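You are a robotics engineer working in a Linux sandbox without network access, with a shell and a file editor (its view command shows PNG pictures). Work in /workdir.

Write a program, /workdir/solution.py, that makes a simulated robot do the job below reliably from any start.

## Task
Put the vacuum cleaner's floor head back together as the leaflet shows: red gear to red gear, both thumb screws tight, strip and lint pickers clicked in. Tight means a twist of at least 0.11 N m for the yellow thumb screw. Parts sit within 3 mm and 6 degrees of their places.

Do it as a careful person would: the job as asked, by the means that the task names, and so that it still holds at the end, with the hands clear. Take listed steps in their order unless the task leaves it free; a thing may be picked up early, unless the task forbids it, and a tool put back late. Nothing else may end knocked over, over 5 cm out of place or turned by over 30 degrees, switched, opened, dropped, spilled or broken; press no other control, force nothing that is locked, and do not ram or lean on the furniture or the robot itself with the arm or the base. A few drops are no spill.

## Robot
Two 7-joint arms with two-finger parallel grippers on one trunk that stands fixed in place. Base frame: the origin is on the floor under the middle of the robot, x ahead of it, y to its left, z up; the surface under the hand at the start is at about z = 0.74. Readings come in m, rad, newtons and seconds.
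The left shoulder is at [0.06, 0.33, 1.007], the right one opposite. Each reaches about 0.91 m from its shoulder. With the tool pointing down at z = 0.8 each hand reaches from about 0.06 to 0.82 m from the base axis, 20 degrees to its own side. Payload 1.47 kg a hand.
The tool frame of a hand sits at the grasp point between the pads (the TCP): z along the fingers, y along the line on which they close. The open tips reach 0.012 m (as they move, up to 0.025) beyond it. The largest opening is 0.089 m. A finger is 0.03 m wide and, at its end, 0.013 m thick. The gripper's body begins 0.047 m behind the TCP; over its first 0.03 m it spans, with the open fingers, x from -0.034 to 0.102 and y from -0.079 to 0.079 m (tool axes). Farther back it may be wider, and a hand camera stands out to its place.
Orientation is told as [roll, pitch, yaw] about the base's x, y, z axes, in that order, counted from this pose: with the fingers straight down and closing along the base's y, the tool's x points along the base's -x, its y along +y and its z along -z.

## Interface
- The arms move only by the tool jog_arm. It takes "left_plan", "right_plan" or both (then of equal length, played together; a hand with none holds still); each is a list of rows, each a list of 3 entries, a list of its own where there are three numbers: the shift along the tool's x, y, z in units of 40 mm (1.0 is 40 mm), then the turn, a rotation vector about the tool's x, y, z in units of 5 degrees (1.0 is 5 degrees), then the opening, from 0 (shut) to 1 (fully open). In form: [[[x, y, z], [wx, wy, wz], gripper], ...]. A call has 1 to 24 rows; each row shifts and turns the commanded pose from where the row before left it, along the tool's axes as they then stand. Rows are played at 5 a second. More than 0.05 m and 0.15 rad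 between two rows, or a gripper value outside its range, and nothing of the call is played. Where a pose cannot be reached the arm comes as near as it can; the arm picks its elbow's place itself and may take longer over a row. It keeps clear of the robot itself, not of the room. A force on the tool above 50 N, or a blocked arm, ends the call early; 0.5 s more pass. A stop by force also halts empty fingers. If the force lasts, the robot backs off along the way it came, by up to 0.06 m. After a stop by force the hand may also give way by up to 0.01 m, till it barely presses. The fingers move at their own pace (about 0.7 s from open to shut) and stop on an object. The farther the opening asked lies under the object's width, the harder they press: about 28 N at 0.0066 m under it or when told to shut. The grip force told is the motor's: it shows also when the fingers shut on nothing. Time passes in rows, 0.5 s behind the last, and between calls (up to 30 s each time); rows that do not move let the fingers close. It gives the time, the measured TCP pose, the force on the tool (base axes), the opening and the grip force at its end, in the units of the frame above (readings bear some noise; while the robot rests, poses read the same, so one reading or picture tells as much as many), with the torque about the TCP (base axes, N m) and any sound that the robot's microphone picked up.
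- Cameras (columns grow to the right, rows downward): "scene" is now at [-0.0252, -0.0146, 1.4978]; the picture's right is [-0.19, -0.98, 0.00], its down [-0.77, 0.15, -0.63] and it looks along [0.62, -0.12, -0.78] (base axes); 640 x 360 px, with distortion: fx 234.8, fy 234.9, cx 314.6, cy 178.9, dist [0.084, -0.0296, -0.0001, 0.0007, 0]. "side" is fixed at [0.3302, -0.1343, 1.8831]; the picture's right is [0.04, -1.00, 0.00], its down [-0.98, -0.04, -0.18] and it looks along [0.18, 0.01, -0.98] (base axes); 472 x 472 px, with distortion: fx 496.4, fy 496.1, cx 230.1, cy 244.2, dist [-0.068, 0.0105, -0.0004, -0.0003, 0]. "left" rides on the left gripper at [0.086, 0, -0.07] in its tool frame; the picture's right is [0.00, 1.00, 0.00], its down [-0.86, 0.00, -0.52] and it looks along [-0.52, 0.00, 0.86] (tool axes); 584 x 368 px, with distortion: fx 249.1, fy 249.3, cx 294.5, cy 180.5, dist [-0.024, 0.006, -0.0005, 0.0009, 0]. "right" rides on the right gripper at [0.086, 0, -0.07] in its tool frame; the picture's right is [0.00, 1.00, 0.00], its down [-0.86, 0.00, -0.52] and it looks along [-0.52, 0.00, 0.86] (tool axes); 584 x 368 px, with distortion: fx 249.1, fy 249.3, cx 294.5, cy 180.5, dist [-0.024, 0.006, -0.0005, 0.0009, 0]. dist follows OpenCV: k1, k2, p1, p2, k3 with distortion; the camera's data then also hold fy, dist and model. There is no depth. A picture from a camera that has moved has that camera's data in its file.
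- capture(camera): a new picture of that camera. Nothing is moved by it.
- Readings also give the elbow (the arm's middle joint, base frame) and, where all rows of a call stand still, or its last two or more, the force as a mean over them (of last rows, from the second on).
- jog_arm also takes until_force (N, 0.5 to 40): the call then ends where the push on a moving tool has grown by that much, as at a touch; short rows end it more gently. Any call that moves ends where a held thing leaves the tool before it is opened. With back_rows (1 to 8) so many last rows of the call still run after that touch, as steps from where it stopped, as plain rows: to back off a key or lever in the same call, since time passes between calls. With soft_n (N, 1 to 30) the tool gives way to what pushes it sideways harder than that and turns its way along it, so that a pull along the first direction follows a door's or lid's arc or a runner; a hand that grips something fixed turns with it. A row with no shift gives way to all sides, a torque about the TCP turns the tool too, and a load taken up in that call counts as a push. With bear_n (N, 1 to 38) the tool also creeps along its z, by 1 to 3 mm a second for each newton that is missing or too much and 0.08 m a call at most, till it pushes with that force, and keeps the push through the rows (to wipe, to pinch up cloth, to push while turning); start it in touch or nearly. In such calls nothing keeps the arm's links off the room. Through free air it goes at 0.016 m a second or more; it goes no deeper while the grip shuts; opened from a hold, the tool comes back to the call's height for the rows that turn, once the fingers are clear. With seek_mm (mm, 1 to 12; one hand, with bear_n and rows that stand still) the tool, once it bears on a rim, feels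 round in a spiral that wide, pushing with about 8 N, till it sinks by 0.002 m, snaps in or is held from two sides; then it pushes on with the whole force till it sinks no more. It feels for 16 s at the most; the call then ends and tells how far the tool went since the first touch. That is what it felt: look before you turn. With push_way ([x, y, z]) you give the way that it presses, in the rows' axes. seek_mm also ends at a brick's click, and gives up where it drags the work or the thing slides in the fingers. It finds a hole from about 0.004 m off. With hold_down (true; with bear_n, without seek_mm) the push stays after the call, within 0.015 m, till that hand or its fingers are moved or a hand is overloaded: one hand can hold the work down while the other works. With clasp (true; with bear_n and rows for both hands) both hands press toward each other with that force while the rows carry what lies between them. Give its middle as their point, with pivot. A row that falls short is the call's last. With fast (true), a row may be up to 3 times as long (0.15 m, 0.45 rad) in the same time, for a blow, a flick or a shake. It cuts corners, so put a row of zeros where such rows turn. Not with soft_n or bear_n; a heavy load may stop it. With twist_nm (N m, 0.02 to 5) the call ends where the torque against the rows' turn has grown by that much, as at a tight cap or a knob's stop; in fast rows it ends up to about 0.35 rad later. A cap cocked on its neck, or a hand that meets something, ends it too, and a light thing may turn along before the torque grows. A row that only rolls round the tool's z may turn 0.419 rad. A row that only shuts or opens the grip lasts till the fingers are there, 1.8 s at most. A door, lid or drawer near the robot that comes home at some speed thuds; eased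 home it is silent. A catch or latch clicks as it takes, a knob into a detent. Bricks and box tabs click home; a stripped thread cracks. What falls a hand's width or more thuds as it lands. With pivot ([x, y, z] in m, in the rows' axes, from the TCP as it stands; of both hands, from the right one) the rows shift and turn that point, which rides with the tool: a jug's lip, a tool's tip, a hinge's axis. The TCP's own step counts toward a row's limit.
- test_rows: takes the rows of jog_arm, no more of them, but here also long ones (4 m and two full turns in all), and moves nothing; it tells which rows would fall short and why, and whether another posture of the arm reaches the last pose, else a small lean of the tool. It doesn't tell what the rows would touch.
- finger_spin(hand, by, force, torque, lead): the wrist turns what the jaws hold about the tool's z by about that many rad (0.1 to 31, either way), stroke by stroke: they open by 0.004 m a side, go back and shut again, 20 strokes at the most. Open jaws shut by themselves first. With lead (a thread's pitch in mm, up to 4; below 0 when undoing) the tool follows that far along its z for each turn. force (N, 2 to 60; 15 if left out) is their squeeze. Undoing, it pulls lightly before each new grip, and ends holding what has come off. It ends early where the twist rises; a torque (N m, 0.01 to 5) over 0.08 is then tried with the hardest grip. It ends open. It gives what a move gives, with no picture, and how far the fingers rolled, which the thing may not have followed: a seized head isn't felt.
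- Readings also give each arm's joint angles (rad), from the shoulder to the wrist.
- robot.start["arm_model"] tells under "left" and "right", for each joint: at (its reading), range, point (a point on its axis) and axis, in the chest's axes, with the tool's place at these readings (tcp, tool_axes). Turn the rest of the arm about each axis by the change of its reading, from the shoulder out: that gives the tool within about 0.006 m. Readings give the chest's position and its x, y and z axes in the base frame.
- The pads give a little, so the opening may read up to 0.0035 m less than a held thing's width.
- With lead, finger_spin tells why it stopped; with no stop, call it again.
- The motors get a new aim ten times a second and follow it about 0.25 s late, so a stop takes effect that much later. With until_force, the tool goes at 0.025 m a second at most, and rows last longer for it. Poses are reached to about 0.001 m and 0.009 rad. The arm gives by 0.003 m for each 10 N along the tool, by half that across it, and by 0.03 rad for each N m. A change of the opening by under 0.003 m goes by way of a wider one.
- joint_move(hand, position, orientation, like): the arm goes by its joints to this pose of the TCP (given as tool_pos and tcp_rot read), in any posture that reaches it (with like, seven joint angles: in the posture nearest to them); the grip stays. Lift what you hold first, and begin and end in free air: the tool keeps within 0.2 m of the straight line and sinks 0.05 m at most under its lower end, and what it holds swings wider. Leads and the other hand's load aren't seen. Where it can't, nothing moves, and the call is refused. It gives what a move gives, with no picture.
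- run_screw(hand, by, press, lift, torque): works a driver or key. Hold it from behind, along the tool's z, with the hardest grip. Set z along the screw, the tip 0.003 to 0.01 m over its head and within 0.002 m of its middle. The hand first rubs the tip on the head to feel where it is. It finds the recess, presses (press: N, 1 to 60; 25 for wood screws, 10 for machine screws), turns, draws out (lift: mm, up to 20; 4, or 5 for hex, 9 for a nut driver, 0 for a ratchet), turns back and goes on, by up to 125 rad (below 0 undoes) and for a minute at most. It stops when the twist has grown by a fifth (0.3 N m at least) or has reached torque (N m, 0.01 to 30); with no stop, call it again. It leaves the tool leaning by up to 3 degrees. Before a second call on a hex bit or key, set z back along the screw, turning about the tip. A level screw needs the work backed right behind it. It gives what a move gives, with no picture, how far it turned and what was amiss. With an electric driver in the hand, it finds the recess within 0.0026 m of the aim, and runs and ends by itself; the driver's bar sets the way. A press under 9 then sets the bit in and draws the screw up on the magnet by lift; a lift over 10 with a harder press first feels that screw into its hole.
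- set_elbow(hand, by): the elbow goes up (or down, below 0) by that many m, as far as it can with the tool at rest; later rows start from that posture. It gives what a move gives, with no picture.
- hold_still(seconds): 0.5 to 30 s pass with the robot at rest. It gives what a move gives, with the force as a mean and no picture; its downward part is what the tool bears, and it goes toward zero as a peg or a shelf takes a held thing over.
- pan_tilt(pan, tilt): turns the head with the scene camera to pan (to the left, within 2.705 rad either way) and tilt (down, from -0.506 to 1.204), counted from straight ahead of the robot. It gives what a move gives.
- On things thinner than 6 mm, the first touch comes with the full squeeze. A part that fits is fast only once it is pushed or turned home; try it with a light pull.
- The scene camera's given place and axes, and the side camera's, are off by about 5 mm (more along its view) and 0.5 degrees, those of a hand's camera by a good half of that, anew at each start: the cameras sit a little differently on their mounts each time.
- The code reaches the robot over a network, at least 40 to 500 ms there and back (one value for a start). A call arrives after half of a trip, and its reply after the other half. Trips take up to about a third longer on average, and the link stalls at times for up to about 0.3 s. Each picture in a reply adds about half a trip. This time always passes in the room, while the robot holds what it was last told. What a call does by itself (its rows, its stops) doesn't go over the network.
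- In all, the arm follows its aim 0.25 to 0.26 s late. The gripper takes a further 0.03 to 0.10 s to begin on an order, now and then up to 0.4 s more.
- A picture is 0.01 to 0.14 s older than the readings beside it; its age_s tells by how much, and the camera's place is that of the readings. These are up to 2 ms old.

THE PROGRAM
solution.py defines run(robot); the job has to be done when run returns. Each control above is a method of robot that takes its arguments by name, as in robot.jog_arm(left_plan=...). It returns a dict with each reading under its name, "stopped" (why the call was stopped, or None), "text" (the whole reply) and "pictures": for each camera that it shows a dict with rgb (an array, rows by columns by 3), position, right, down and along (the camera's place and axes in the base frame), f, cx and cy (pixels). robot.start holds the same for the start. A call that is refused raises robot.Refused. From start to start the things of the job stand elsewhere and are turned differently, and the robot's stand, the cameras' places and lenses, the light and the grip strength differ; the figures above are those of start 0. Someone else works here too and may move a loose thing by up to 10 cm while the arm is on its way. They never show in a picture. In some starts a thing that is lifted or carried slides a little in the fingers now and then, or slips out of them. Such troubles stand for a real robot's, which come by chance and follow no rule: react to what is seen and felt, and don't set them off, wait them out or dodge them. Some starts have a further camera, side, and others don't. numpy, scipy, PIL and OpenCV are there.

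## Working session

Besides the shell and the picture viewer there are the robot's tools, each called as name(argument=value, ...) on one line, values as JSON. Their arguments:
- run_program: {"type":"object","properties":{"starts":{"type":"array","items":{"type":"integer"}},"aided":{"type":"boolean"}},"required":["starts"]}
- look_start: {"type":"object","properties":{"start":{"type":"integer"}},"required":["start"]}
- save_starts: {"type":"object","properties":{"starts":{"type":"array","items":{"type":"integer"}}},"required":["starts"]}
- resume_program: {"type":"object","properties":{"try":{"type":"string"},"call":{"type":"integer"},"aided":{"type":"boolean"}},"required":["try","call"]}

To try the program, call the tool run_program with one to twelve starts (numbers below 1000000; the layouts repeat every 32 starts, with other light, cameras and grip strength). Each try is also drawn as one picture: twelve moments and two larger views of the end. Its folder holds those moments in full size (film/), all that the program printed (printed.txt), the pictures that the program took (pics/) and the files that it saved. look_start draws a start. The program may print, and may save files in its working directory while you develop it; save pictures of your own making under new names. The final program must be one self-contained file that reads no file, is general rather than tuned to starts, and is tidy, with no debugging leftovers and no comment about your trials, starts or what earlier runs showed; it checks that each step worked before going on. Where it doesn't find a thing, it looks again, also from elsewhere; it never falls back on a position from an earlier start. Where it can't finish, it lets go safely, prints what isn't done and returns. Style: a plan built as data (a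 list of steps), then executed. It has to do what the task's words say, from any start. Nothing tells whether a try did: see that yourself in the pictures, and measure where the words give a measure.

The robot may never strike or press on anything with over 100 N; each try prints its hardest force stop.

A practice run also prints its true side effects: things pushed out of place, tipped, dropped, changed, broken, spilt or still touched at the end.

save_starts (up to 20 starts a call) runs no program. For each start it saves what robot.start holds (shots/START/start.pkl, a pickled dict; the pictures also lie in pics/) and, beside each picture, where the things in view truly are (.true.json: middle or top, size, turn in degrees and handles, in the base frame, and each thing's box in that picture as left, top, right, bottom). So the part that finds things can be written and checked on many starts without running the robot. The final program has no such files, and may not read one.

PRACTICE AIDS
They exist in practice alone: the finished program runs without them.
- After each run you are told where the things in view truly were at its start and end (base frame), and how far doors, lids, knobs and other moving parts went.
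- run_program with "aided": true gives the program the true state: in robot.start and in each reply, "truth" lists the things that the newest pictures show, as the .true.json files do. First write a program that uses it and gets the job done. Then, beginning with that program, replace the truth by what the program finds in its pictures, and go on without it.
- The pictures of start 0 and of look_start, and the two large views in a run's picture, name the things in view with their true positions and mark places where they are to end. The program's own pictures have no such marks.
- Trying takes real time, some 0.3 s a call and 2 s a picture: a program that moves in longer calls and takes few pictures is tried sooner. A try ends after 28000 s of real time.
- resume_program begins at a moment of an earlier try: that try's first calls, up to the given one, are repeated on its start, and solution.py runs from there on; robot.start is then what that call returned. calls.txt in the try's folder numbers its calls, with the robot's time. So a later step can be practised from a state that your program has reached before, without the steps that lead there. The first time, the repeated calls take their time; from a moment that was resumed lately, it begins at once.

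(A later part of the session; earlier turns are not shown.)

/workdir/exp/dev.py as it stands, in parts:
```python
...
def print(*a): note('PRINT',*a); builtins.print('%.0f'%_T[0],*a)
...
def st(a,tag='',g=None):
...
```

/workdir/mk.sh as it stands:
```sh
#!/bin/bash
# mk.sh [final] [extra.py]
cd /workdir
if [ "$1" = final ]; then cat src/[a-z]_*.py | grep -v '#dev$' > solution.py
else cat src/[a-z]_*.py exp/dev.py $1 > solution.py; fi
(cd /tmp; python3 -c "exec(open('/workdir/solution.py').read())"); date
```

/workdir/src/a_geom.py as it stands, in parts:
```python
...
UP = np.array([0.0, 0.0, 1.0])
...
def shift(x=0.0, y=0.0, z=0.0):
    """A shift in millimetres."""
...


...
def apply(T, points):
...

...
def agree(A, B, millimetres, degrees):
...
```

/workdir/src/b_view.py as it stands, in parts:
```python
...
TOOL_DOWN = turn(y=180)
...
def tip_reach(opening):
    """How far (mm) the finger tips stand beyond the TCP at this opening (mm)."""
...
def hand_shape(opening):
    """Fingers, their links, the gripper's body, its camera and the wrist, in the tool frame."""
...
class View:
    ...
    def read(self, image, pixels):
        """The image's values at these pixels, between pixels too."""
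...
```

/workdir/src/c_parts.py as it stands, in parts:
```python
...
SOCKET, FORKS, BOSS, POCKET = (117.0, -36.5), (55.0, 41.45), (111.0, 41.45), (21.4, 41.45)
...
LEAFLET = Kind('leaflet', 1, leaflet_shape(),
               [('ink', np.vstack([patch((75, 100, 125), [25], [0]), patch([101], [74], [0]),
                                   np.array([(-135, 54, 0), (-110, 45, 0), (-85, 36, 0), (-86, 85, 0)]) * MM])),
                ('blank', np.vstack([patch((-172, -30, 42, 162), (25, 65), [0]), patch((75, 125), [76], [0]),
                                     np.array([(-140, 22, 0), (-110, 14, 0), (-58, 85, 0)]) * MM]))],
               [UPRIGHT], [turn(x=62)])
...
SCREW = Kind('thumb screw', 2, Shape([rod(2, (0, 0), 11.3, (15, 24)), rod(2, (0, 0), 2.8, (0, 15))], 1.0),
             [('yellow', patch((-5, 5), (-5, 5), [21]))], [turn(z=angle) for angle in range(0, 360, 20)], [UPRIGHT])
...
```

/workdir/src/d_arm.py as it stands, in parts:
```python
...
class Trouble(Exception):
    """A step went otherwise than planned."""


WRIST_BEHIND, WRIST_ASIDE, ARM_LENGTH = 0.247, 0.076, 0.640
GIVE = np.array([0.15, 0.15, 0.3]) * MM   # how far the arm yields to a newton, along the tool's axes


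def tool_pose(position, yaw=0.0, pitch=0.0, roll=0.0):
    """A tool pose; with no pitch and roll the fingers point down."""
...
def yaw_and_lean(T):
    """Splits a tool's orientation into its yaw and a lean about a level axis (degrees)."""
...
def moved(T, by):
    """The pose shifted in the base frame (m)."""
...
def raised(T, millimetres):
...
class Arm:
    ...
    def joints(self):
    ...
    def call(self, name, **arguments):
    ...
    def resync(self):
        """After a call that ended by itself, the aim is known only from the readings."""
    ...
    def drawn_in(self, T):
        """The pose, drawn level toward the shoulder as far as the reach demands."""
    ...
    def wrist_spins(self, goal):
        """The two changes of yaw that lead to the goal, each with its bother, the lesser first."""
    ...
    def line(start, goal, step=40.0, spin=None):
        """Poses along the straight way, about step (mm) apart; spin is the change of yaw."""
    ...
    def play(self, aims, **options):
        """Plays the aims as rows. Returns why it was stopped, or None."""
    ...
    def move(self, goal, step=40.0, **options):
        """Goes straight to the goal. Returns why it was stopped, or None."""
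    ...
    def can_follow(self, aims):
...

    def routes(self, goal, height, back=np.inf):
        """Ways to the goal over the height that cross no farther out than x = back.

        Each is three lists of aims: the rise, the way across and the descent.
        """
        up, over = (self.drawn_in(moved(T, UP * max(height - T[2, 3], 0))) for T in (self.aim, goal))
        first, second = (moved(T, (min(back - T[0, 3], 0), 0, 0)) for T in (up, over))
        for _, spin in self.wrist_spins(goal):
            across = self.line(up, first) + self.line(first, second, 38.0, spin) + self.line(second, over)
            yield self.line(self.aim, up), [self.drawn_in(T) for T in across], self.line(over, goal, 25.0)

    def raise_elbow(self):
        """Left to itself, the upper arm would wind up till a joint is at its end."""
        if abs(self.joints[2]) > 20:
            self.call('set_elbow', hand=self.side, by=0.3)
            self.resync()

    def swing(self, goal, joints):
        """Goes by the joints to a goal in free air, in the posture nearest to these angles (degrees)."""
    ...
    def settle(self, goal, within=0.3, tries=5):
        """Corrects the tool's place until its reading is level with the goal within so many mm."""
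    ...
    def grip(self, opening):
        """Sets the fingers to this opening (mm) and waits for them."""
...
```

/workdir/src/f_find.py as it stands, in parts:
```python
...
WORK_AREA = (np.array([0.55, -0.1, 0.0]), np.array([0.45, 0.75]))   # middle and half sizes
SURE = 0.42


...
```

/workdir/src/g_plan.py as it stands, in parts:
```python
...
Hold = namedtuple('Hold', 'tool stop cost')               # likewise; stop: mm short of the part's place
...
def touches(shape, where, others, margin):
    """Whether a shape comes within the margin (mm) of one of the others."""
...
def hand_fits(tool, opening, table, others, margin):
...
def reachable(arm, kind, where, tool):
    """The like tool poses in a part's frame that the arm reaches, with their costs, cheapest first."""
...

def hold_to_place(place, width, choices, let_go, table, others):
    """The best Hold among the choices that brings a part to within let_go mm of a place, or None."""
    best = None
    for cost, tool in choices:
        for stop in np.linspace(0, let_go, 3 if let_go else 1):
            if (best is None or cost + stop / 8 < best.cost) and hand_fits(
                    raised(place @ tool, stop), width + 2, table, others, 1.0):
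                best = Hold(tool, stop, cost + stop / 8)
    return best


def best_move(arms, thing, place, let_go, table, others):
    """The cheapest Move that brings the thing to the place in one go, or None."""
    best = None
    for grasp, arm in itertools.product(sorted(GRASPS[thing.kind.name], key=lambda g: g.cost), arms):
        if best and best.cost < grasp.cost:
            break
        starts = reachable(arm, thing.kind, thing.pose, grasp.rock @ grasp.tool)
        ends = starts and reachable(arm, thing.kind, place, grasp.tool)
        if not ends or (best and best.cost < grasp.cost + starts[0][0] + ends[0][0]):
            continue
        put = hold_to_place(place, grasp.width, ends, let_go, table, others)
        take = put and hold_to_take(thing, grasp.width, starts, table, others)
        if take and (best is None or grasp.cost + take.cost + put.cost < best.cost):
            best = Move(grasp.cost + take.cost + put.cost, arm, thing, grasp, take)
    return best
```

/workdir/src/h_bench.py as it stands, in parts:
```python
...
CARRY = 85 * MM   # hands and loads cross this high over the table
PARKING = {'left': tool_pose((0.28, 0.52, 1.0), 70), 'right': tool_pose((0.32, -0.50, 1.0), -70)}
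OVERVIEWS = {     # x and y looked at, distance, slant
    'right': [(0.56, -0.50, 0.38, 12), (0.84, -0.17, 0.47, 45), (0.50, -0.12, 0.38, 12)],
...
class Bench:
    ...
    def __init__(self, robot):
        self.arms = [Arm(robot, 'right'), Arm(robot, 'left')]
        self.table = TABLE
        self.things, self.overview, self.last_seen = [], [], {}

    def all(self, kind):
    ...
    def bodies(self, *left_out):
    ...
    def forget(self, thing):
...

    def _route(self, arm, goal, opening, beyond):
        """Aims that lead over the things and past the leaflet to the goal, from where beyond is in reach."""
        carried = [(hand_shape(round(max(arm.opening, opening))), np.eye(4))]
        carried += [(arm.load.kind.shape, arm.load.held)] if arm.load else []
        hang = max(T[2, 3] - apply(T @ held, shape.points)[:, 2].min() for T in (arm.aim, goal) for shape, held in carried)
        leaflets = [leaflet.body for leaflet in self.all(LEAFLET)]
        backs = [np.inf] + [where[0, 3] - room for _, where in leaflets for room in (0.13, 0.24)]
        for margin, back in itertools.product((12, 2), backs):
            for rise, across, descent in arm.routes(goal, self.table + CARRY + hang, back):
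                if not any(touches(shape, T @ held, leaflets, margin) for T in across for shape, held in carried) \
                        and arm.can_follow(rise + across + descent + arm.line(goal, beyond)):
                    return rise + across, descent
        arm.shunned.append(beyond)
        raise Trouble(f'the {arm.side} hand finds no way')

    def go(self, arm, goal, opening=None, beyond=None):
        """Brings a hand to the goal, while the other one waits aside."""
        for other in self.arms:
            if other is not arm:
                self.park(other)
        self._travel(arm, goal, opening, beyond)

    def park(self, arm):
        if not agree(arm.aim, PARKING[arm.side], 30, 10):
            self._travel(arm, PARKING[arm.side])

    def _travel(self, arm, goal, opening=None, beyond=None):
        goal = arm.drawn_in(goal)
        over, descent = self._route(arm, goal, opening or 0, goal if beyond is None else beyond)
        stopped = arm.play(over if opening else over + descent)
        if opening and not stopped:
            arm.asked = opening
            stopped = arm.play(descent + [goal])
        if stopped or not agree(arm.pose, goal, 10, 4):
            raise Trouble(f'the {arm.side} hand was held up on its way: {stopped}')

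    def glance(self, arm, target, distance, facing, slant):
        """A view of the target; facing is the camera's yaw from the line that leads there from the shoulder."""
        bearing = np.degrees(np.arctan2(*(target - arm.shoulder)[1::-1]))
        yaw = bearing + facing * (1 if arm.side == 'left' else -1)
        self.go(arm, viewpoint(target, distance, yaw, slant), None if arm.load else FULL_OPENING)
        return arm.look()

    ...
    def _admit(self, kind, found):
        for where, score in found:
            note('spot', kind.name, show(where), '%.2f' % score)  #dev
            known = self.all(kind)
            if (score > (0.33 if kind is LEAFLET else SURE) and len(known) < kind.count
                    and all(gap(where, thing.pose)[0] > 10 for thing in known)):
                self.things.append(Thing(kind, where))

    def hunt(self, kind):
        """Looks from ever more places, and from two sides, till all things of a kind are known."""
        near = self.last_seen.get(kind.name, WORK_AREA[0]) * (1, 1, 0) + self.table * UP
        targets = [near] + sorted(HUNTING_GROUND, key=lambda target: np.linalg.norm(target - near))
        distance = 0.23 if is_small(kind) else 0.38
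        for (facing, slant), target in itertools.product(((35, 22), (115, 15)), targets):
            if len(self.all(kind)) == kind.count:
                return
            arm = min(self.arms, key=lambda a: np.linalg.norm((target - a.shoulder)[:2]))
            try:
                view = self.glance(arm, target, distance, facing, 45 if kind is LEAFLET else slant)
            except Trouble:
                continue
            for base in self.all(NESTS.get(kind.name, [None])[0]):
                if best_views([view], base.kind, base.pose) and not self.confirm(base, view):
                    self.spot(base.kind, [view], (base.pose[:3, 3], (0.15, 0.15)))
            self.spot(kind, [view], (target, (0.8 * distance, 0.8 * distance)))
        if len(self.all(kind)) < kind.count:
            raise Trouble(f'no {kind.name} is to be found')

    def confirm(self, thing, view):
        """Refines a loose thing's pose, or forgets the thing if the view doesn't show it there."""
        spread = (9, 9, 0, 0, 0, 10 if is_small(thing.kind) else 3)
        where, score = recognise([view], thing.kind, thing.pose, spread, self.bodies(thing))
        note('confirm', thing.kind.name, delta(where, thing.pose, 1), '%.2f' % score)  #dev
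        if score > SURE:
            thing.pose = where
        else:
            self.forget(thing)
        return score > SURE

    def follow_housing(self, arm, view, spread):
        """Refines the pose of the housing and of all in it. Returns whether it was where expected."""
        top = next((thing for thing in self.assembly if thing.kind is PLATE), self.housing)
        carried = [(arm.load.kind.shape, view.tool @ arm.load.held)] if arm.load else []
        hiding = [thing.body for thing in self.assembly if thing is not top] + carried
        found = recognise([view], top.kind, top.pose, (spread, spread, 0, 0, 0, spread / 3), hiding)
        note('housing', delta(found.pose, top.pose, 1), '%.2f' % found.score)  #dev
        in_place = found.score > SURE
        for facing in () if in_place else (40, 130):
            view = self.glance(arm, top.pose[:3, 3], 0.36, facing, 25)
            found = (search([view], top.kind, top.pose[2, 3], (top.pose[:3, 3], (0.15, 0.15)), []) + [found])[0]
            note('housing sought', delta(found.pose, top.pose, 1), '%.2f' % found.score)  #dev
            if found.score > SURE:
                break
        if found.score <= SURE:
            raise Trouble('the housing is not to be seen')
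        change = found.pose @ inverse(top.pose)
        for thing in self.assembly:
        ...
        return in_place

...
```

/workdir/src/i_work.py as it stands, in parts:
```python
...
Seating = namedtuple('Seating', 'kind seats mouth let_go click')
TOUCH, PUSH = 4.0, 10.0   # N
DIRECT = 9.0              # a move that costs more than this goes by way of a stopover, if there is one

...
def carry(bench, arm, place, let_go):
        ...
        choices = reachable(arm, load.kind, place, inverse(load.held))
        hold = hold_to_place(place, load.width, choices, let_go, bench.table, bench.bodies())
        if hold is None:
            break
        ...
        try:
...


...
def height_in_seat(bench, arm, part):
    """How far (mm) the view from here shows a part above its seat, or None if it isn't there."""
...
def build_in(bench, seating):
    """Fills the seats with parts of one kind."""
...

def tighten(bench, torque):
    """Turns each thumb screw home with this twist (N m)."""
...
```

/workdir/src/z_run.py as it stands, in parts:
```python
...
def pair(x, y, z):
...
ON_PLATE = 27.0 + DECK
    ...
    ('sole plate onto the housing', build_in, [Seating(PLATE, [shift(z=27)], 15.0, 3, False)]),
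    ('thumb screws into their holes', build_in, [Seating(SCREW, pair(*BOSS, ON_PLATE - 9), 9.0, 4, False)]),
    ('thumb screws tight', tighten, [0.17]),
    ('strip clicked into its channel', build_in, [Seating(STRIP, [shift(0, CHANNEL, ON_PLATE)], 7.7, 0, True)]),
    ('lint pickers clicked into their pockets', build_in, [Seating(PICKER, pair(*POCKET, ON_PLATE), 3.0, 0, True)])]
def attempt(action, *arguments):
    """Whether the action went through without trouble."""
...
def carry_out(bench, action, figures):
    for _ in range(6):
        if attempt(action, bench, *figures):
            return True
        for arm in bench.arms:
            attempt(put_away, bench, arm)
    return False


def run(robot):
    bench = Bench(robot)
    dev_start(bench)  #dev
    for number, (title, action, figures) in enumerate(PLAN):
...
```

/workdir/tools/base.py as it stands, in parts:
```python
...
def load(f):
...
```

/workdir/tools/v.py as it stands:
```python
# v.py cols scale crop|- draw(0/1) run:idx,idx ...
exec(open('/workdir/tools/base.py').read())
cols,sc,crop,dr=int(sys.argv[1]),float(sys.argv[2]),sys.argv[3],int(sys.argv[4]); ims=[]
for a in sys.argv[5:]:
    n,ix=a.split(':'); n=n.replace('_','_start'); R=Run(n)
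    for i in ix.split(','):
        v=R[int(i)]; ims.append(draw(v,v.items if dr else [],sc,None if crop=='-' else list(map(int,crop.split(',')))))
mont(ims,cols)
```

```bash
cd /workdir && cat > tools/sub.py <<'E'
def sub(p,a,b):
    p='/workdir/'+p; s=open(p).read(); assert s.count(a)==1,(p,s.count(a),a); open(p,'w').write(s.replace(a,b))
def between(p,start,end,b):
    p='/workdir/'+p; s=open(p).read(); assert s.count(start)==1,(p,s.count(start),start); i=s.index(start); j=s.index(end,i+1) if end else len(s); open(p,'w').write(s[:i]+b+s[j:])
E
python3 - <<'E'
exec(open('/workdir/tools/sub.py').read())
between('src/d_arm.py','    def routes(self','    def raise_elbow','''    def route(self, goal, height, spin, back):
        """A way to the goal over the height that crosses no farther out than x = back.

        It is three lists of aims: the rise, the way across and the descent.
        """
        up, over = (self.drawn_in(moved(T, UP * max(height - T[2, 3], 0))) for T in (self.aim, goal))
        first, second = (moved(T, (min(back - T[0, 3], 0), 0, 0)) for T in (up, over))
        across = self.line(up, first) + self.line(first, second, 38.0, spin) + self.line(second, over)
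        return self.line(self.aim, up), [self.drawn_in(T) for T in across], self.line(over, goal, 25.0)

''')
sub('src/h_bench.py',"OVERVIEWS = {","PARKED_JOINTS = (-35, -40, 0, 140, 0, 80, -125)\nOVERVIEWS = {")
between('src/h_bench.py','    def _route(self','    def glance','''    def _route(self, arm, goal, opening, beyond):
        """Aims that lead over the things and past the leaflet to the goal, from where beyond is in reach."""
        carried = [(hand_shape(round(max(arm.opening, opening))), np.eye(4))]
        carried += [(arm.load.kind.shape, arm.load.held)] if arm.load else []
        hang = max(T[2, 3] - apply(T @ held, shape.points)[:, 2].min() for T in (arm.aim, goal) for shape, held in carried)
        leaflets = [leaflet.body for leaflet in self.all(LEAFLET)]
        backs = [np.inf] + [where[0, 3] - room for _, where in leaflets for room in (0.13, 0.24)]
        for _, spin in arm.wrist_spins(goal):
            for margin, back in itertools.product((12, 2), backs):
                rise, across, descent = arm.route(goal, self.table + CARRY + hang, spin, back)
                if not any(touches(shape, T @ held, leaflets, margin) for T in across for shape, held in carried):
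                    if arm.can_follow(rise + across + descent + arm.line(goal, beyond)):
                        return rise + across, descent
                    break
        arm.shunned.append(beyond)
        raise Trouble(f'the {arm.side} hand finds no way')

    def go(self, arm, goal, opening=None, beyond=None):
        """Brings a hand to the goal, while the other one waits aside."""
        for other in self.arms:
            if other is not arm:
                self.park(other)
        if abs(arm.joints[2]) > 60:
            self.park(arm)
        self._travel(arm, goal, opening, beyond)
        arm.raise_elbow()

    def park(self, arm):
        parking = PARKING[arm.side]
        if not agree(arm.aim, parking, 30, 10):
            try:
                self._travel(arm, parking)
            except Trouble:
                arm.move(arm.drawn_in(moved(arm.aim, UP * max(parking[2, 3] - arm.aim[2, 3], 0))), 20, until_force=15)
        if abs(arm.joints[2]) > 20 or not agree(arm.aim, parking, 30, 10):
            arm.swing(parking, PARKED_JOINTS)

    def _travel(self, arm, goal, opening=None, beyond=None):
        goal = arm.drawn_in(goal)
        over, descent = self._route(arm, goal, opening or 0, goal if beyond is None else beyond)
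        stopped = arm.play(over if opening else over + descent)
        if opening and not stopped:
            arm.asked = opening
            stopped = arm.play(descent + [goal])
        if stopped or not agree(arm.pose, goal, 10, 4):
            raise Trouble(f'the {arm.side} hand was held up on its way: {stopped}')

''')
sub('src/h_bench.py','''        if score > SURE:
            thing.pose = where
        else:
            self.forget(thing)
        return score > SURE
''','''        found = score > (LIKELY if agree(where, thing.pose, 4, 8) else SURE)
        if found:
            thing.pose = where
        else:
            self.forget(thing)
        return found
''')
sub('src/h_bench.py',"        in_place = found.score > SURE\n","        in_place = found.score > (LIKELY if agree(found.pose, top.pose, 2.5, 1) else SURE)\n")
sub('src/h_bench.py',"        if found.score <= SURE:\n","        if not in_place and found.score <= SURE:\n")
sub('src/h_bench.py',"(0.33 if kind is LEAFLET else SURE)","(LIKELY if kind is LEAFLET else SURE)")
sub('src/f_find.py',"SURE = 0.42\n","SURE, LIKELY = 0.42, 0.32   # scores that prove a thing, and that bear out one expected there\n")
sub('src/h_bench.py',"        for (facing, slant), target in itertools.product(((35, 22), (115, 15)), targets):\n","        targets = targets[:4]  #dev\n        for (facing, slant), target in itertools.product(((35, 22), (115, 15)), targets):\n")
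sub('src/h_bench.py',"raise Trouble(f'no {kind.name} is to be found')","raise Stuck(f'no {kind.name} is to be found')")
sub('src/d_arm.py','''    """A step went otherwise than planned."""
''','''    """A step went otherwise than planned."""


class Stuck(Exception):
    """There is no use in trying again."""
''')
between('src/g_plan.py','def hold_to_place','def best_move','''def hold_to_place(place, width, choices, let_go, table, others, margin=1.0):
    """The best Hold among the choices that brings a part to within let_go mm of a place, or None."""
    best = None
    for cost, tool in choices:
        for stop in np.linspace(0, let_go, 3 if let_go else 1):
            if (best is None or cost + stop / 8 < best.cost) and hand_fits(
                    raised(place @ tool, stop), width + 2, table, others, margin):
                best = Hold(tool, stop, cost + stop / 8)
    return best


''')
sub('src/i_work.py','''        hold = hold_to_place(place, load.width, choices, let_go, bench.table, bench.bodies())
''','''        hold = (hold_to_place(place, load.width, choices, let_go, bench.table, bench.bodies())
                or hold_to_place(raised(place, 1.5), load.width, choices, let_go, bench.table, bench.bodies(), 0))
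''')
between('src/i_work.py','def tighten',None,'''def turn_home(bench, screw, torque):
    """Turns a thumb screw that stands in its hole till it is down and has twice taken the twist."""
    over_head = shift(z=17.5 + tip_reach(22.4)) @ TOOL_DOWN
    options = [(cost, arm, tool) for arm in bench.arms for cost, tool in reachable(arm, SCREW, screw.pose, over_head)]
    if not options:
        raise Trouble('no hand reaches a thumb screw')
    _, arm, tool = min(options, key=lambda option: option[0])
    bench.go(arm, raised(screw.pose @ tool, 25), 34, screw.pose @ tool)
    twisted = 0
    for _ in range(12):
        height = height_in_seat(bench, arm, screw)
        if height is None:
            arm.move(raised(arm.aim, 35), 8)
            bench.forget(screw)
            raise Trouble('a thumb screw is not in its hole')
        down = height < 1.8 - THREAD
        if down and twisted > 1:
            arm.move(raised(arm.aim, 35), 8)
            return
        goal = tool_pose(raised(screw.pose @ over_head, max(height, -THREAD))[:3, 3], yaw_and_lean(arm.aim)[0])
        arm.move(goal, 4, until_force=TOUCH)
        arm.settle(goal, 0.3)
        way = -0.5 if twisted > 1 else 1.0
        reply = arm.call('finger_spin', hand=arm.side, by=12.6 * way, torque=torque, lead=np.sign(way))
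        arm.resync()
        st(arm, 'spun', goal)  #dev
        arm.grip(34)
        twisted = twisted + 1 if way > 0 and 'twist' in (reply['stopped'] or '') else 0
    raise Trouble('a thumb screw does not get tight')


def tighten(bench, seating, torque):
    """Turns the thumb screws home with this twist (N m)."""
    build_in(bench, seating)
    for screw in bench.all(SCREW):
        if screw not in bench.tight:
            turn_home(bench, screw, torque)
            bench.tight.append(screw)
''')
sub('src/i_work.py',"DIRECT = 9.0 ","THREAD = 6.0              # mm that a thumb screw sinks as it is turned home\nDIRECT = 9.0 ")
sub('src/h_bench.py',"self.things, self.overview, self.last_seen = [], [], {}","self.things, self.tight, self.overview, self.last_seen = [], [], [], {}")
sub('src/z_run.py','''    ('thumb screws into their holes', build_in, [Seating(SCREW, pair(*BOSS, ON_PLATE - 9), 9.0, 4, False)]),
    ('thumb screws tight', tighten, [0.17]),
''','''    ('thumb screws in and tight', tighten, [Seating(SCREW, pair(*BOSS, ON_PLATE - 9), 9.0, 4, False), 0.17]),
''')
sub('src/z_run.py','''    for _ in range(6):
        if attempt(action, bench, *figures):
            return True
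        for arm in bench.arms:
            attempt(put_away, bench, arm)
    return False
''','''    try:
        for _ in range(6):
            if attempt(action, bench, *figures):
                return True
            for arm in bench.arms:
                if not any(attempt(put_away, bench, arm) for _ in range(2)):
                    raise Stuck('a part cannot be set down')
    except Stuck as reason:
        print(f'  {reason}')
    return False
''')
E
./mk.sh
```

```text
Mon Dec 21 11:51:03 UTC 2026
```

run_program(starts=[0,2,3,5])

```text
start 0: the program ran to its end; ended at 716 s after 439 calls; force stops 0; side effects: vh screw1 is still touched; picture: runs/017_start0/film.png
truly, at the start (base frame, m): vacuum head housing middle [0.542, -0.121, 0.757], turned -85.0 degrees; brush roller middle [0.771, -0.135, 0.77], turned -93.0 degrees; sole plate middle [0.59, -0.524, 0.749], turned -166.0 degrees; white bearing block middle [0.437, 0.083, 0.755], turned 114.0 degrees; grey wheel middle [0.7, 0.154, 0.768], turned -90.0 degrees; white bearing block middle [0.543, 0.271, 0.755], turned -138.0 degrees; grey wheel middle [0.7, 0.084, 0.768], turned -90.0 degrees; rubber strip middle [0.719, -0.132, 0.754], turned -93.0 degrees; yellow thumb screw middle [0.599, 0.238, 0.752], turned 176.0 degrees; red lint picker middle [0.501, 0.102, 0.747], turned -30.0 degrees; yellow thumb screw middle [0.765, 0.102, 0.752], turned -83.0 degrees; red lint picker middle [0.565, 0.174, 0.747], turned -32.0 degrees; roller stand middle [0.749, -0.134, 0.756], turned -93.0 degrees; wheel holder middle [0.677, 0.119, 0.755], turned -90.0 degrees; leaflet middle [0.961, -0.184, 0.873], turned -90.0 degrees
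truly, at the end (base frame, m): vacuum head housing middle [0.537, -0.117, 0.757], turned -87.0 degrees; brush roller middle [0.472, -0.122, 0.768], turned -86.0 degrees; sole plate middle [0.509, -0.119, 0.776], turned -87.0 degrees; white bearing block middle [0.479, -0.238, 0.759], turned 93.0 degrees; grey wheel middle [0.547, -0.061, 0.77], turned -87.0 degrees; white bearing block middle [0.465, -0.004, 0.759], turned -87.0 degrees; grey wheel middle [0.553, -0.172, 0.77], turned -87.0 degrees; rubber strip middle [0.719, -0.132, 0.754], turned -93.0 degrees; yellow thumb screw middle [0.544, -0.005, 0.781], turned 173.0 degrees; red lint picker middle [0.501, 0.102, 0.747], turned -30.0 degrees; yellow thumb screw middle [0.278, 0.517, 0.972], turned -173.0 degrees; red lint picker middle [0.565, 0.174, 0.747], turned -32.0 degrees
246   the right hand was held up on its way: stopped in row 12 (right hand): the held thing left the tool; the commanded pose is now the measured one
552   the sole plate is not where it was
706   the thumb screw cannot be brought to its place as it is held
706   the thumb screw cannot be brought to its place as it is held
706   the thumb screw cannot be brought to its place as it is held
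706   a part cannot be set down
706 Not done: thumb screws in and tight; strip clicked into its channel; lint pickers clicked into their pockets

start 2: the program ran to its end; ended at 799 s after 504 calls; force stops 0; side effects: none; picture: runs/017_start2/film.png
truly, at the start (base frame, m): vacuum head housing middle [0.556, -0.15, 0.757], turned -87.0 degrees; brush roller middle [0.77, -0.147, 0.77], turned -89.0 degrees; sole plate middle [0.584, -0.519, 0.749], turned 58.0 degrees; white bearing block middle [0.493, 0.019, 0.755], turned -109.0 degrees; grey wheel middle [0.759, 0.162, 0.768], turned -91.0 degrees; white bearing block middle [0.762, 0.265, 0.755], turned -81.0 degrees; grey wheel middle [0.758, 0.092, 0.768], turned -91.0 degrees; rubber strip middle [0.719, -0.148, 0.754], turned -89.0 degrees; yellow thumb screw middle [0.529, 0.284, 0.752], turned -63.0 degrees; red lint picker middle [0.623, 0.171, 0.747], turned 124.0 degrees; yellow thumb screw middle [0.611, 0.112, 0.752], turned 99.0 degrees; red lint picker middle [0.564, 0.15, 0.747], turned 122.0 degrees; roller stand middle [0.749, -0.147, 0.756], turned -89.0 degrees; wheel holder middle [0.735, 0.127, 0.755], turned -91.0 degrees
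truly, at the end (base frame, m): vacuum head housing middle [0.552, -0.15, 0.757], turned -88.0 degrees; brush roller middle [0.488, -0.152, 0.768], turned -88.0 degrees; sole plate middle [0.524, -0.152, 0.776], turned -88.0 degrees; white bearing block middle [0.492, -0.27, 0.759], turned -88.0 degrees; grey wheel middle [0.564, -0.096, 0.77], turned -88.0 degrees; white bearing block middle [0.483, -0.036, 0.759], turned -88.0 degrees; grey wheel middle [0.567, -0.205, 0.77], turned -88.0 degrees; rubber strip middle [0.718, -0.148, 0.754], turned -89.0 degrees; yellow thumb screw middle [0.561, -0.039, 0.775], turned -91.0 degrees; red lint picker middle [0.623, 0.171, 0.747], turned 124.0 degrees; yellow thumb screw middle [0.57, -0.261, 0.781], turned 91.0 degrees; red lint picker middle [0.564, 0.15, 0.747], turned 122.0 degrees
746   a thumb screw is not in its hole
793   no thumb screw is to be found
793 Not done: thumb screws in and tight; strip clicked into its channel; lint pickers clicked into their pockets

start 3: the program ran to its end; ended at 706 s after 486 calls; force stops 0; side effects: none; picture: runs/017_start3/film.png
truly, at the start (base frame, m): vacuum head housing middle [0.516, -0.2, 0.757], turned -89.0 degrees; brush roller middle [0.712, -0.197, 0.77], turned -92.0 degrees; sole plate middle [0.598, -0.532, 0.749], turned -63.0 degrees; white bearing block middle [0.707, -0.007, 0.755], turned -95.0 degrees; grey wheel middle [0.629, 0.105, 0.768], turned -90.0 degrees; white bearing block middle [0.545, 0.238, 0.755], turned -27.0 degrees; grey wheel middle [0.629, 0.035, 0.768], turned -90.0 degrees; rubber strip middle [0.661, -0.195, 0.754], turned -92.0 degrees; yellow thumb screw middle [0.779, 0.109, 0.752], turned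 -111.0 degrees; red lint picker middle [0.409, -0.025, 0.747], turned 48.0 degrees; yellow thumb screw middle [0.483, -0.012, 0.752], turned 16.0 degrees; red lint picker middle [0.454, 0.137, 0.747], turned -88.0 degrees; wheel holder middle [0.605, 0.07, 0.755], turned -90.0 degrees; roller stand middle [0.691, -0.197, 0.756], turned -92.0 degrees
truly, at the end (base frame, m): vacuum head housing middle [0.516, -0.201, 0.757], turned -91.0 degrees; brush roller middle [0.452, -0.199, 0.768], turned -91.0 degrees; sole plate middle [0.488, -0.2, 0.776], turned -91.0 degrees; white bearing block middle [0.45, -0.316, 0.759], turned -91.0 degrees; grey wheel middle [0.531, -0.146, 0.77], turned -91.0 degrees; white bearing block middle [0.454, -0.082, 0.759], turned -91.0 degrees; grey wheel middle [0.528, -0.256, 0.77], turned 89.0 degrees; rubber strip middle [0.66, -0.195, 0.754], turned -92.0 degrees; yellow thumb screw middle [0.531, -0.09, 0.781], turned -122.0 degrees; red lint picker middle [0.409, -0.025, 0.747], turned 48.0 degrees; yellow thumb screw middle [0.527, -0.312, 0.775], turned 1.0 degrees; red lint picker middle [0.454, 0.137, 0.747], turned -88.0 degrees
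658   a thumb screw is not in its hole
702   no thumb screw is to be found
702 Not done: thumb screws in and tight; strip clicked into its channel; lint pickers clicked into their pockets

start 5: the program ran to its end; ended at 194 s after 124 calls; force stops 0; side effects: none; picture: runs/017_start5/film.png
truly, at the start (base frame, m): vacuum head housing middle [0.533, -0.177, 0.757], turned -82.0 degrees; brush roller middle [0.761, -0.131, 0.77], turned -96.0 degrees; sole plate middle [0.615, -0.497, 0.749], turned -150.0 degrees; white bearing block middle [0.771, 0.163, 0.755], turned -25.0 degrees; grey wheel middle [0.64, 0.157, 0.768], turned -95.0 degrees; white bearing block middle [0.463, 0.199, 0.755], turned 164.0 degrees; grey wheel middle [0.633, 0.088, 0.768], turned -95.0 degrees; rubber strip middle [0.71, -0.125, 0.754], turned -96.0 degrees; yellow thumb screw middle [0.541, 0.261, 0.752], turned 58.0 degrees; red lint picker middle [0.706, 0.178, 0.747], turned 78.0 degrees; yellow thumb screw middle [0.586, 0.254, 0.752], turned 27.0 degrees; red lint picker middle [0.475, 0.135, 0.747], turned 50.0 degrees; wheel holder middle [0.613, 0.125, 0.755], turned -95.0 degrees
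truly, at the end (base frame, m): vacuum head housing middle [0.533, -0.177, 0.757], turned -82.0 degrees; brush roller middle [0.761, -0.131, 0.77], turned -96.0 degrees; sole plate middle [0.615, -0.497, 0.749], turned -150.0 degrees; white bearing block middle [0.771, 0.163, 0.755], turned -25.0 degrees; grey wheel middle [0.64, 0.157, 0.768], turned -95.0 degrees; white bearing block middle [0.463, 0.199, 0.755], turned 164.0 degrees; grey wheel middle [0.633, 0.088, 0.768], turned -95.0 degrees; rubber strip middle [0.71, -0.125, 0.754], turned -96.0 degrees; yellow thumb screw middle [0.541, 0.261, 0.752], turned 58.0 degrees; red lint picker middle [0.706, 0.178, 0.747], turned 78.0 degrees; yellow thumb screw middle [0.586, 0.254, 0.752], turned 27.0 degrees; red lint picker middle [0.475, 0.135, 0.747], turned 50.0 degrees
188   no bearing block is to be found
188 Not done: find the parts; bearing blocks into their sockets; roller into the blocks, red gear to red gear; wheels into their forks; sole plate onto the housing; thumb screws in and tight; strip clicked into its channel; lint pickers clicked into their pockets
```

```bash
cd /workdir; cat > tools/log.sh <<'E'
#!/bin/bash
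# log.sh run_start [from_t] [to_t]
awk -v a=${2:-0} -v b=${3:-99999} '$1>=a && $1<=b' /workdir/runs/${1/_/_start}/log.txt | cut -c1-${W:-170} | sed -E 's/^ +//; s/ +/ /g; s/-0\.0/0/g; s/0\.0([] ])/0\1/g; s/ j [-0-9 ]+$//' | awk '/look #/{printf "%s%s ",$3,substr($4,1,1); next}{print}'
E
chmod +x tools/log.sh; tools/log.sh 017_0
```

```text
0 ===== find the parts
#0r #1r #2r 53.7 spot housing [511.1 -124.1 740][0 0 -84.8] 0.71
53.7 spot leaflet [865.9 -184.0 740][48.1 -48.4 -80.6] 0.62
#3r #4r #5r 76.9 mount right [1.6 2.0 1.9][0.1 -0.2 0.2] H [513.4 -123.6 739.6][0 0 -84.9] 0.75
76.9 spot leaflet [864.4 -183.9 740][48.3 -48.1 -80.1] 0.63
#6l #7l #8l #9l #10l #11l 127.9 mount left [0.2 3.0 1.3][0.1 0 -0.2] H [513.3 -123.7 739.0][0 0 -84.8] 0.74
127.9 spot sole plate [589.3 -524.6 740][0 0 -165.7] 0.67
127.9 spot roller stand [750.4 -134.1 740][0 0 -93.1] 0.52
127.9 spot wheel holder [676.5 118.6 740][0 0 -90.1] 0.55
127.9 spot brush roller [769.9 -135.1 770][0 0 -93.3] 0.65
127.9 spot brush roller [769.6 -135.1 770][0 0 86.8] 0.35
127.9 spot rubber strip [718.4 -132.7 745.0][0 0 -93.3] 0.57
127.9 spot wheel [700 153.7 768.0][0 0 -90.3] 0.57
127.9 spot wheel [699.5 83.5 768.0][0 0 -89.3] 0.53
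127.9 spot thumb screw [645.3 155.3 746.0][0 0 -90.1] 0.00
127.9 spot thumb screw [643.8 87.6 746.0][0 0 -90.1] 0.00
127.9 spot thumb screw [764.0 102.0 740][0 0 0] 0.69
127.9 spot thumb screw [598.6 237.9 740][0 0 0] 0.61
127.9 spot lint picker [563.9 174.5 740][0 0 147.1] 0.58
127.9 spot lint picker [500.8 102.1 740][0 0 149.7] 0.56
127.9 spot bearing block [542.9 270.5 740][0 0 41.9] 0.55
127.9 spot bearing block [435.6 82.9 740][0 0 113.5] 0.49
127.9 ===== bearing blocks into their sockets
127.9 TAKE bearing block left cost 0.5 lean 0 [542.9 270.5 740][0 0 41.9]
#12l 163.7 confirm bearing block [0.5 0.5 0][0 0 1.1] 0.59
175.0 shut [0.3 -0.4 -0.3][0.2 0 0.3] F [-0.1 -0.2 0.1] w 24.2 
#13l 176.3 memorise [-1.6 0 2.2][0 -0.5 0.1]
178.4 carry lean 0 stop 0.0
#14l 184.5 follow [-0.5 -0.1 0.4][-0.2 0.5 0] score 0.80 px 0.24
184.5 housing [0.3 0 0][0 0 0] 0.69
#15l 189.6 follow [0.1 -0.2 -0.3][-0.2 1.0 0] score 0.77 px 0.37
189.6 housing [0.5 -0.1 0][0 0 0.2] 0.68
196.5 hover [0.4 -1.1 15.6][0 -0.1 0.1] F [-0.1 -0.2 -0.1] w 24.2 
199.3 touch [-0.2 -0.7 0.8][0 -0.1 0.1] F [-1.0 0.9 0.6] w 24.2 STOP
#16l 205.0 housing [-0.3 -0.7 0][0 0 0] 0.71
205.0 SEATED bearing block [0.2 0.2 0][-0.2 0.1 0.1] 0.81
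205.0 TAKE bearing block right cost 1.3 lean 0 [435.6 82.9 740][0 0 113.5]
#17r 226.9 confirm bearing block [0.9 0.2 0][0 0 0.8] 0.75
239.2 shut [-0.4 0.2 -0.5][0 -0.3 0.5] F [-0.2 0 -0.1] w 24.1 
#18r 240.4 memorise [-2.3 0.1 2.3][0 -0.2 0.2]
242.6 carry lean 0 stop 7.0
246.1 PRINT the right hand was held up on its way: stopped in row 12 (right hand): the held thing left the tool; the commanded pose is now the measured one
246.1 DROPPED bearing block [485.1 -225.4 869.1][-119.9 -134.1 0.1]
#19r 251.6 spot bearing block [462.7 -75.6 744.7][0 0 105.3] 0.70
251.6 TAKE bearing block right cost 3.0 lean 0 [462.7 -75.6 744.7][0 0 105.3]
#20r 282.9 confirm bearing block [1.1 1.0 0][0 0 -0.3] 0.87
296.2 shut [0.5 -0.4 0.1][0 -0.1 -0.3] F [0.2 0 -0.1] w 14.0 
#21r 297.5 memorise [-1.1 0.1 0.9][0 -1.4 0.1]
299.6 carry lean 0 stop 0.0
#22r 304.0 follow [-1.5 0.1 1.9][0.1 0.3 0.1] score 0.78 px 0.47
313.7 hover [-1.0 0.8 13.9][0 0 -0.3] F [-0.8 -0.3 0.9] w 14.0 
316.3 touch [-0.6 0.3 0.7][0 0 -0.3] F [0.2 -0.3 0.4] w 14.0 STOP
320.6 TAKE bearing block right cost 1.7 lean 0 [463.7 -304.6 740][0 0 -84.6]
#23r 328.2 confirm bearing block [-1.8 0.6 0][0 0 0] 0.73
340.9 shut [0.6 0.5 -0.1][-0.2 0.2 -0.1] F [0.2 -0.2 0.5] w 23.7 
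#24r 342.1 memorise [-1.4 0 1.2][-0.1 -1.1 0.1]
344.2 carry lean 0 stop 7.0
#25r 347.8 follow [-0.6 0.1 0.5][-0.2 0.9 0] score 0.72 px 0.20
347.8 housing [0.4 0 0][0 0 -0.2] 0.69
#26r 352.9 follow [-0.5 0 0.3][-0.1 0.8 0.1] score 0.73 px 0.15
352.9 housing [-0.2 0.3 0][0 0 0.1] 0.61
355.6 hover [-0.2 0 16.4][0 -0.1 0] F [0.6 -0.5 0.5] w 23.7 
357.4 touch [0.2 0.2 10.3][0 -0.1 0] F [0.3 0.5 0.6] w 23.7 STOP
359.6 bear [1.3 -0.3 2.4][0.3 -0.5 0] F [-2.4 -0.3 6.2] w 23.7 
#27r 365.5 housing [2.9 -0.1 0][0 0 0.6] 0.72
365.5 SEATED bearing block [-0.2 0.1 0.1][-0.2 -0.2 0.1] 0.81
365.5 ===== roller into the blocks, red gear to red gear
365.5 TAKE brush roller right cost 1.9 lean 10 [769.9 -135.1 770][0 0 -93.3]
#28r 377.3 confirm brush roller [0.8 0 0][0 0 0] 0.69
388.1 shut [0.5 0.2 0.2][-0.2 -0.3 -0.3] F [-0.1 -0.4 0.1] w 29.7 
#29r 389.2 memorise [-0.7 0.3 -0.1][0 0.1 -0.1]
391.4 carry lean 0 stop 0.0
#30r 396.1 follow [0.2 -0.1 -1.6][0 1.5 0.2] score 0.59 px 1.88
396.1 housing [-0.3 0.2 0][0 0 0.1] 0.66
#31r 401.4 follow [0 0 0.4][0 0.3 -0.1] score 0.58 px 0.19
401.4 housing [0 -0.1 0][0 0 0] 0.60
408.3 hover [0.4 -0.5 15.5][0 0.1 0.1] F [-0.4 0 -2.4] w 29.8 
411.1 touch [0.1 -0.1 3.9][1.0 0.2 0] F [-0.2 0 0.7] w 29.8 STOP
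413.4 bear [0.7 0.5 3.3][0.9 -0.2 0] F [-1.8 -1.1 8.0] w 29.8 
430.4 bear [-2.7 -0.4 0.6][-2.7 -0.8 -0.7] F [0 -0.5 6.7] w 29.8 ['the right tool went since the first touch: [0032, 0006, 0026]'] 
#32r 436.9 housing [-5.1 0.2 0][0 0 -0.6] 0.69
436.9 SEATED brush roller [-0.2 -0.8 1.8][0 0 0] 0.38
436.9 ===== wheels into their forks
436.9 TAKE wheel left cost 0.7 lean 0 [700 153.7 768.0][0 0 -90.3]
#33l 454.4 confirm wheel [0.8 0.7 0][0 0 -1.5] 0.46
465.0 shut [0.1 0.2 -0.6][-0.2 0 0.3] F [0 -0.3 0.2] w 15.6 
#34l 466.2 memorise [-0.2 -0.3 0.5][0 0 0]
468.5 carry lean 0 stop 0.0
#35l 473.3 follow [0.2 0 -0.4][0 0.1 0] score 0.51 px 0.16
473.3 housing [-0.3 -0.2 0][0 0 0.1] 0.79
#36l 478.1 follow [0.1 0 -0.1][0 0.1 0] score 0.52 px 0.06
478.1 housing [0.2 0 0][0 0 0] 0.74
484.9 hover [-1.1 -0.5 19.3][0.2 0 0] F [0.8 0.3 -1.5] w 15.6 
488.2 touch [-0.1 0.3 0.8][0.2 0 0] F [0.3 0.2 0.6] w 15.6 STOP
#37l 493.9 housing [-0.3 0.1 0][0 0 0.1] 0.77
493.9 SEATED wheel [0.1 -0.1 0.2][0.2 0 -0.1] 0.41
493.9 TAKE wheel left cost 1.5 lean 0 [699.5 83.5 768.0][0 0 -89.3]
#38l 499.9 confirm wheel [1.1 1.4 0][0 0 -2.4] 0.48
509.0 shut [0.2 -0.1 0.5][-0.1 -0.2 -0.4] F [-0.1 -0.2 1.1] w 15.6 
#39l 510.2 memorise [0.1 -0.4 0.5][0 0 0]
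513.1 carry lean 10 stop 0.0
#40l 517.8 follow [0.4 0.1 -0.6][0 0.3 0] score 0.49 px 0.26
517.8 housing [0.2 0 0][0 0 -0.1] 0.76
#41l 522.6 follow [0.4 0 -0.5][0.1 0.3 -0.1] score 0.50 px 0.12
522.6 housing [0 0 0][0 0 0] 0.72
529.4 hover [0.2 -0.5 19.7][0 0.1 -0.1] F [-1.1 0.1 -0.5] w 15.6 
532.7 touch [-0.3 -0.4 0.5][0 0.1 -0.1] F [0.2 0.7 -0.3] w 15.6 STOP
#42l 538.2 housing [0 0.1 0][0 0 0] 0.72
538.2 SEATED wheel [0.1 -0.2 -0.4][-0.1 0 -0.1] 0.59
538.2 ===== sole plate onto the housing
538.2 TAKE sole plate right cost 0.5 lean 0 [589.3 -524.6 740][0 0 -165.7]
#43r 552.5 confirm sole plate [-1.4 6.4 0][0 0 0.5] 0.05
552.5 PRINT the sole plate is not where it was
#44r 560.2 spot sole plate [525.9 -524.9 740][0 0 -165.2] 0.73
560.2 TAKE sole plate right cost 0.5 lean 0 [525.9 -524.9 740][0 0 -165.2]
#45r 568.4 confirm sole plate [0.7 -0.6 0][0 0 -0.2] 0.74
575.0 shut [0.4 0.1 -0.3][0 0.1 0.2] F [0.1 0.3 0.4] w 11.4 
#46r 576.2 memorise [-0.2 0 0.2][0 0 0.1]
578.5 carry lean 0 stop 1.5
#47r 585.2 follow [0.1 0.1 -0.1][0.1 -0.1 0] score 0.74 px 0.16
585.2 housing [-0.3 -0.1 0][0 0 -0.1] 0.73
#48r 589.6 follow [0.1 0.1 -0.1][0.1 -0.1 0] score 0.74 px 0.16
589.6 housing [-0.2 0.9 0][0 0 0] 0.63
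596.5 hover [-0.5 0.3 20.2][-0.1 0 0.2] F [1.0 0.1 -1.2] w 11.4 
599.4 touch [-0.2 -0.8 0.8][0 0 0.1] F [0.5 -0.6 2.0] w 11.4 
#49r 604.9 housing [-0.3 -0.5 0][0 0 -0.1] 0.64
604.9 SEATED sole plate [0 0 0.8][0.2 0.1 0] 0.72
604.9 ===== thumb screws in and tight
604.9 TAKE thumb screw left cost 0 lean 0 [598.6 237.9 740][0 0 0]
#50l 618.1 confirm thumb screw [-0.3 0 0][0 0 0] 0.75
629.5 shut [-0.2 0.4 0.1][0.1 0.1 0.2] F [-0.1 0.1 0.2] w 22.0 
#51l 630.7 memorise [-1.4 -0.1 1.5][0 -1.2 0]
632.9 carry lean 0 stop 0.0
#52l 637.4 follow [-1.5 0 1.9][0 -2.5 0] score 0.71 px 0.51
637.4 housing [0.7 0 0][0 0 0.4] 0.68
#53l 642.2 follow [-1.9 0 2.1][0 -2.1 0] score 0.74 px 0.53
642.2 housing [0.2 0.1 0][0 0 0.1] 0.62
648.8 hover [0.8 0.6 14.5][-0.4 -0.2 0] F [0.1 0.3 0.7] w 22.0 
651.1 touch [-0.2 -0.8 2.4][-0.4 -0.1 -0.1] F [-0.3 0.4 -1.0] w 22.0 STOP
653.3 bear [0.8 -1.2 1.7][-0.4 -0.4 0] F [-2.5 2.3 8.1] w 22.0 
670.3 bear [2.6 3.0 1.6][-0.5 -0.3 0.6] F [-0.3 0.6 8.0] w 22.0 ['the left tool went since the first touch: [0.0018, 0.0043, 0002]'] 
#54l 676.4 housing [-2.0 5.2 0][0 0 -2.4] 0.69
676.4 SEATED thumb screw [0.1 0.2 0.4][-0.1 0.1 0] 0.81
676.4 TAKE thumb screw left cost 5.0 lean 10 [764.0 102.0 740][0 0 0]
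#55l 685.3 confirm thumb screw [1.6 0 0][0 0 0] 0.68
697.0 shut [-0.5 0.1 -0.6][0.1 0 0] F [-0.2 0.1 -0.1] w 22.1 
#56l 698.2 memorise [-0.6 0.1 0.3][0 1.1 0]
700.4 carry lean 10 stop 0.0
#57l 705.7 follow [-0.7 0.2 0.6][0.1 7.2 0] score 0.54 px 1.54
705.7 housing [-0.6 -0.2 0][0 0 -0.1] 0.77
705.7 PRINT the thumb screw cannot be brought to its place as it is held
705.7 PRINT the thumb screw cannot be brought to its place as it is held
705.7 PRINT the thumb screw cannot be brought to its place as it is held
705.7 PRINT a part cannot be set down
705.7 PRINT Not done: thumb screws in and tight; strip clicked into its channel; lint pickers clicked into their pockets
715.4 END [('housing', '[508.6 -118.5 739.0][0 0 -86.7]')]
```

```bash
cd /workdir && python3 tools/v.py 3 3 215,130,375,260 1 017_0:51,52,53,55,56,57; tools/log.sh 017_2 480
```

```text
#47r 488.2 confirm thumb screw [0.1 0.2 0][0 0 0] 0.75
499.0 shut [0.5 -1.1 0.1][0.1 -0.1 -0.2] F [0 0 -0.1] w 22.3 
#48r 500 memorise [-0.6 0 1.1][0 -1.0 0]
501.9 carry lean 0 stop 0.0
#49r 507.6 follow [-1.3 0.2 1.5][0 -2.2 0] score 0.68 px 0.49
507.6 housing [-0.5 -0.3 0][0 0 -0.1] 0.75
#50r 511.4 follow [-1.0 0.2 1.1][0 -1.2 0] score 0.68 px 0.39
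511.4 housing [0.2 -0.2 0][0 0 0.1] 0.71
515.4 hover [0.2 0.1 13.9][0.1 0 0.4] F [0.4 0.2 -0.4] w 22.3 
517.5 touch [0.1 0.7 4.8][0.1 0.1 0.3] F [-0.5 0.1 0.2] w 22.3 STOP
519.6 bear [0.7 0.9 1.0][0.1 0 0.4] F [-3.7 -0.7 7.9] w 22.3 
#51r 524.9 housing [0.5 0.4 0][0 0 0.2] 0.73
524.9 SEATED thumb screw [-0.1 -0.4 -0.3][0.2 0 0] 0.83
#52r 531.5 housing [0.4 0 0][0 0 0.1] 0.62
531.5 SEATED thumb screw [-0.2 -0.2 0.2][0.1 -0.1 0] 0.78
579.4 spun [-0.4 0.6 -0.7][1.0 0.3 177.5] F [0.1 0 0.1] w 32.9 ['fingers rolled: 12.601', 'strokes: 5'] 
#53r 581.8 housing [-0.2 0.4 0][0 0 0] 0.65
581.8 SEATED thumb screw [-0.3 -0.1 -1.6][0.2 -0.2 0] 0.80
636.3 spun [0.4 0.7 -1.9][-0.5 0.1 -2.6] F [-0.1 -0.1 -0.2] w 32.5 ['fingers rolled: 12.601', 'strokes: 5'] 
#54r 638.8 housing [0.5 -0.3 0][0 0 0] 0.66
638.8 SEATED thumb screw [-0.2 0 -3.5][0.1 -0.1 0] 0.73
693.2 spun [-0.5 -0.9 -1.7][-0.1 0.6 -1.9] F [-0.3 -0.2 0] w 32.7 ['fingers rolled: 12.601', 'strokes: 5'] 
#55r 695.6 housing [-0.4 -0.5 0][0 0 0] 0.66
695.6 SEATED thumb screw [-0.1 0 -5.3][0.1 -0.1 0] 0.70
712.6 spun [-0.4 0.1 -0.9][-0.2 0 -6.5] F [0.1 -0.1 0.3] w 32.7 ['fingers rolled: 0.035', 'strokes: 2', 'stopped: the twist at the wrist rose to the torque asked fo
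#56r 714.6 housing [-0.8 0.5 0][0 0 0.3] 0.65
714.6 SEATED thumb screw [-0.1 -0.1 -5.2][0.2 0 0] 0.68
732.5 spun [-0.6 0.2 0.4][0 0 -1.0] F [-0.1 0.2 0.1] w 33.0 ['fingers rolled: 0.017', 'strokes: 2', 'stopped: the twist at the wrist rose to the torque asked for
#57r 735.0 housing [-0.6 0.3 0][0 0 0] 0.59
735.0 SEATED thumb screw [0.1 0 -4.5][0.1 0.1 0] 0.76
#58r 743.4 housing [-1.4 -1.0 0][0 0 0] 0.48
743.4 SEATED thumb screw [0.3 -0.1 2.0][0 0.1 0] 0.17
745.6 PRINT a thumb screw is not in its hole
#59r 757.1 spot thumb screw [700.7 162.6 746.0][0 0 -90.6] 0.00
757.1 spot thumb screw [700 92.6 746.0][0 0 -90.6] 0.00
757.1 spot thumb screw [604.5 -280 744.7][0 0 0] 0.12
#60r 761.7 spot thumb screw [700.7 162.6 746.0][0 0 -90.6] 0.00
761.7 spot thumb screw [700 96.3 746.0][0 0 -90.6] 0.00
761.7 spot thumb screw [592.4 -7.9 740][0 0 0] 0.17
#61r 767.1 spot thumb screw [700.7 162.6 746.0][0 0 -90.6] 0.00
767.1 spot thumb screw [700 92.6 746.0][0 0 -90.6] 0.00
767.1 spot thumb screw [602.0 -266.6 744.7][0 0 0] 0.10
#62r 772.2 spot thumb screw [700.7 162.6 746.0][0 0 -90.6] 0.00
772.2 spot thumb screw [700 92.6 746.0][0 0 -90.6] 0.00
#63r 778.4 spot thumb screw [700.7 162.6 746.0][0 0 -90.6] 0.00
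778.4 spot thumb screw [700 92.6 746.0][0 0 -90.6] 0.00
778.4 spot thumb screw [654.5 -331.9 740][0 0 0] 0.00
#64r 782.6 spot thumb screw [700.7 162.6 746.0][0 0 -90.6] 0.00
782.6 spot thumb screw [700 92.6 746.0][0 0 -90.6] 0.00
782.6 spot thumb screw [675.5 -150.1 740][0 0 0] 0.00
#65r 787.7 spot thumb screw [700.7 162.6 746.0][0 0 -90.6] 0.00
787.7 spot thumb screw [700 92.6 746.0][0 0 -90.6] 0.00
787.7 spot thumb screw [434.9 -386.4 740][0 0 0] 0.00
#66r 793.0 spot thumb screw [700.7 162.6 746.0][0 0 -90.6] 0.00
793.0 spot thumb screw [700 92.6 746.0][0 0 -90.6] 0.00
793.0 PRINT no thumb screw is to be found
793.0 PRINT Not done: thumb screws in and tight; strip clicked into its channel; lint pickers clicked into their pockets
798.9 END [('housing', '[522.9 -152.1 741.9][0 0 -87.7]')]
```

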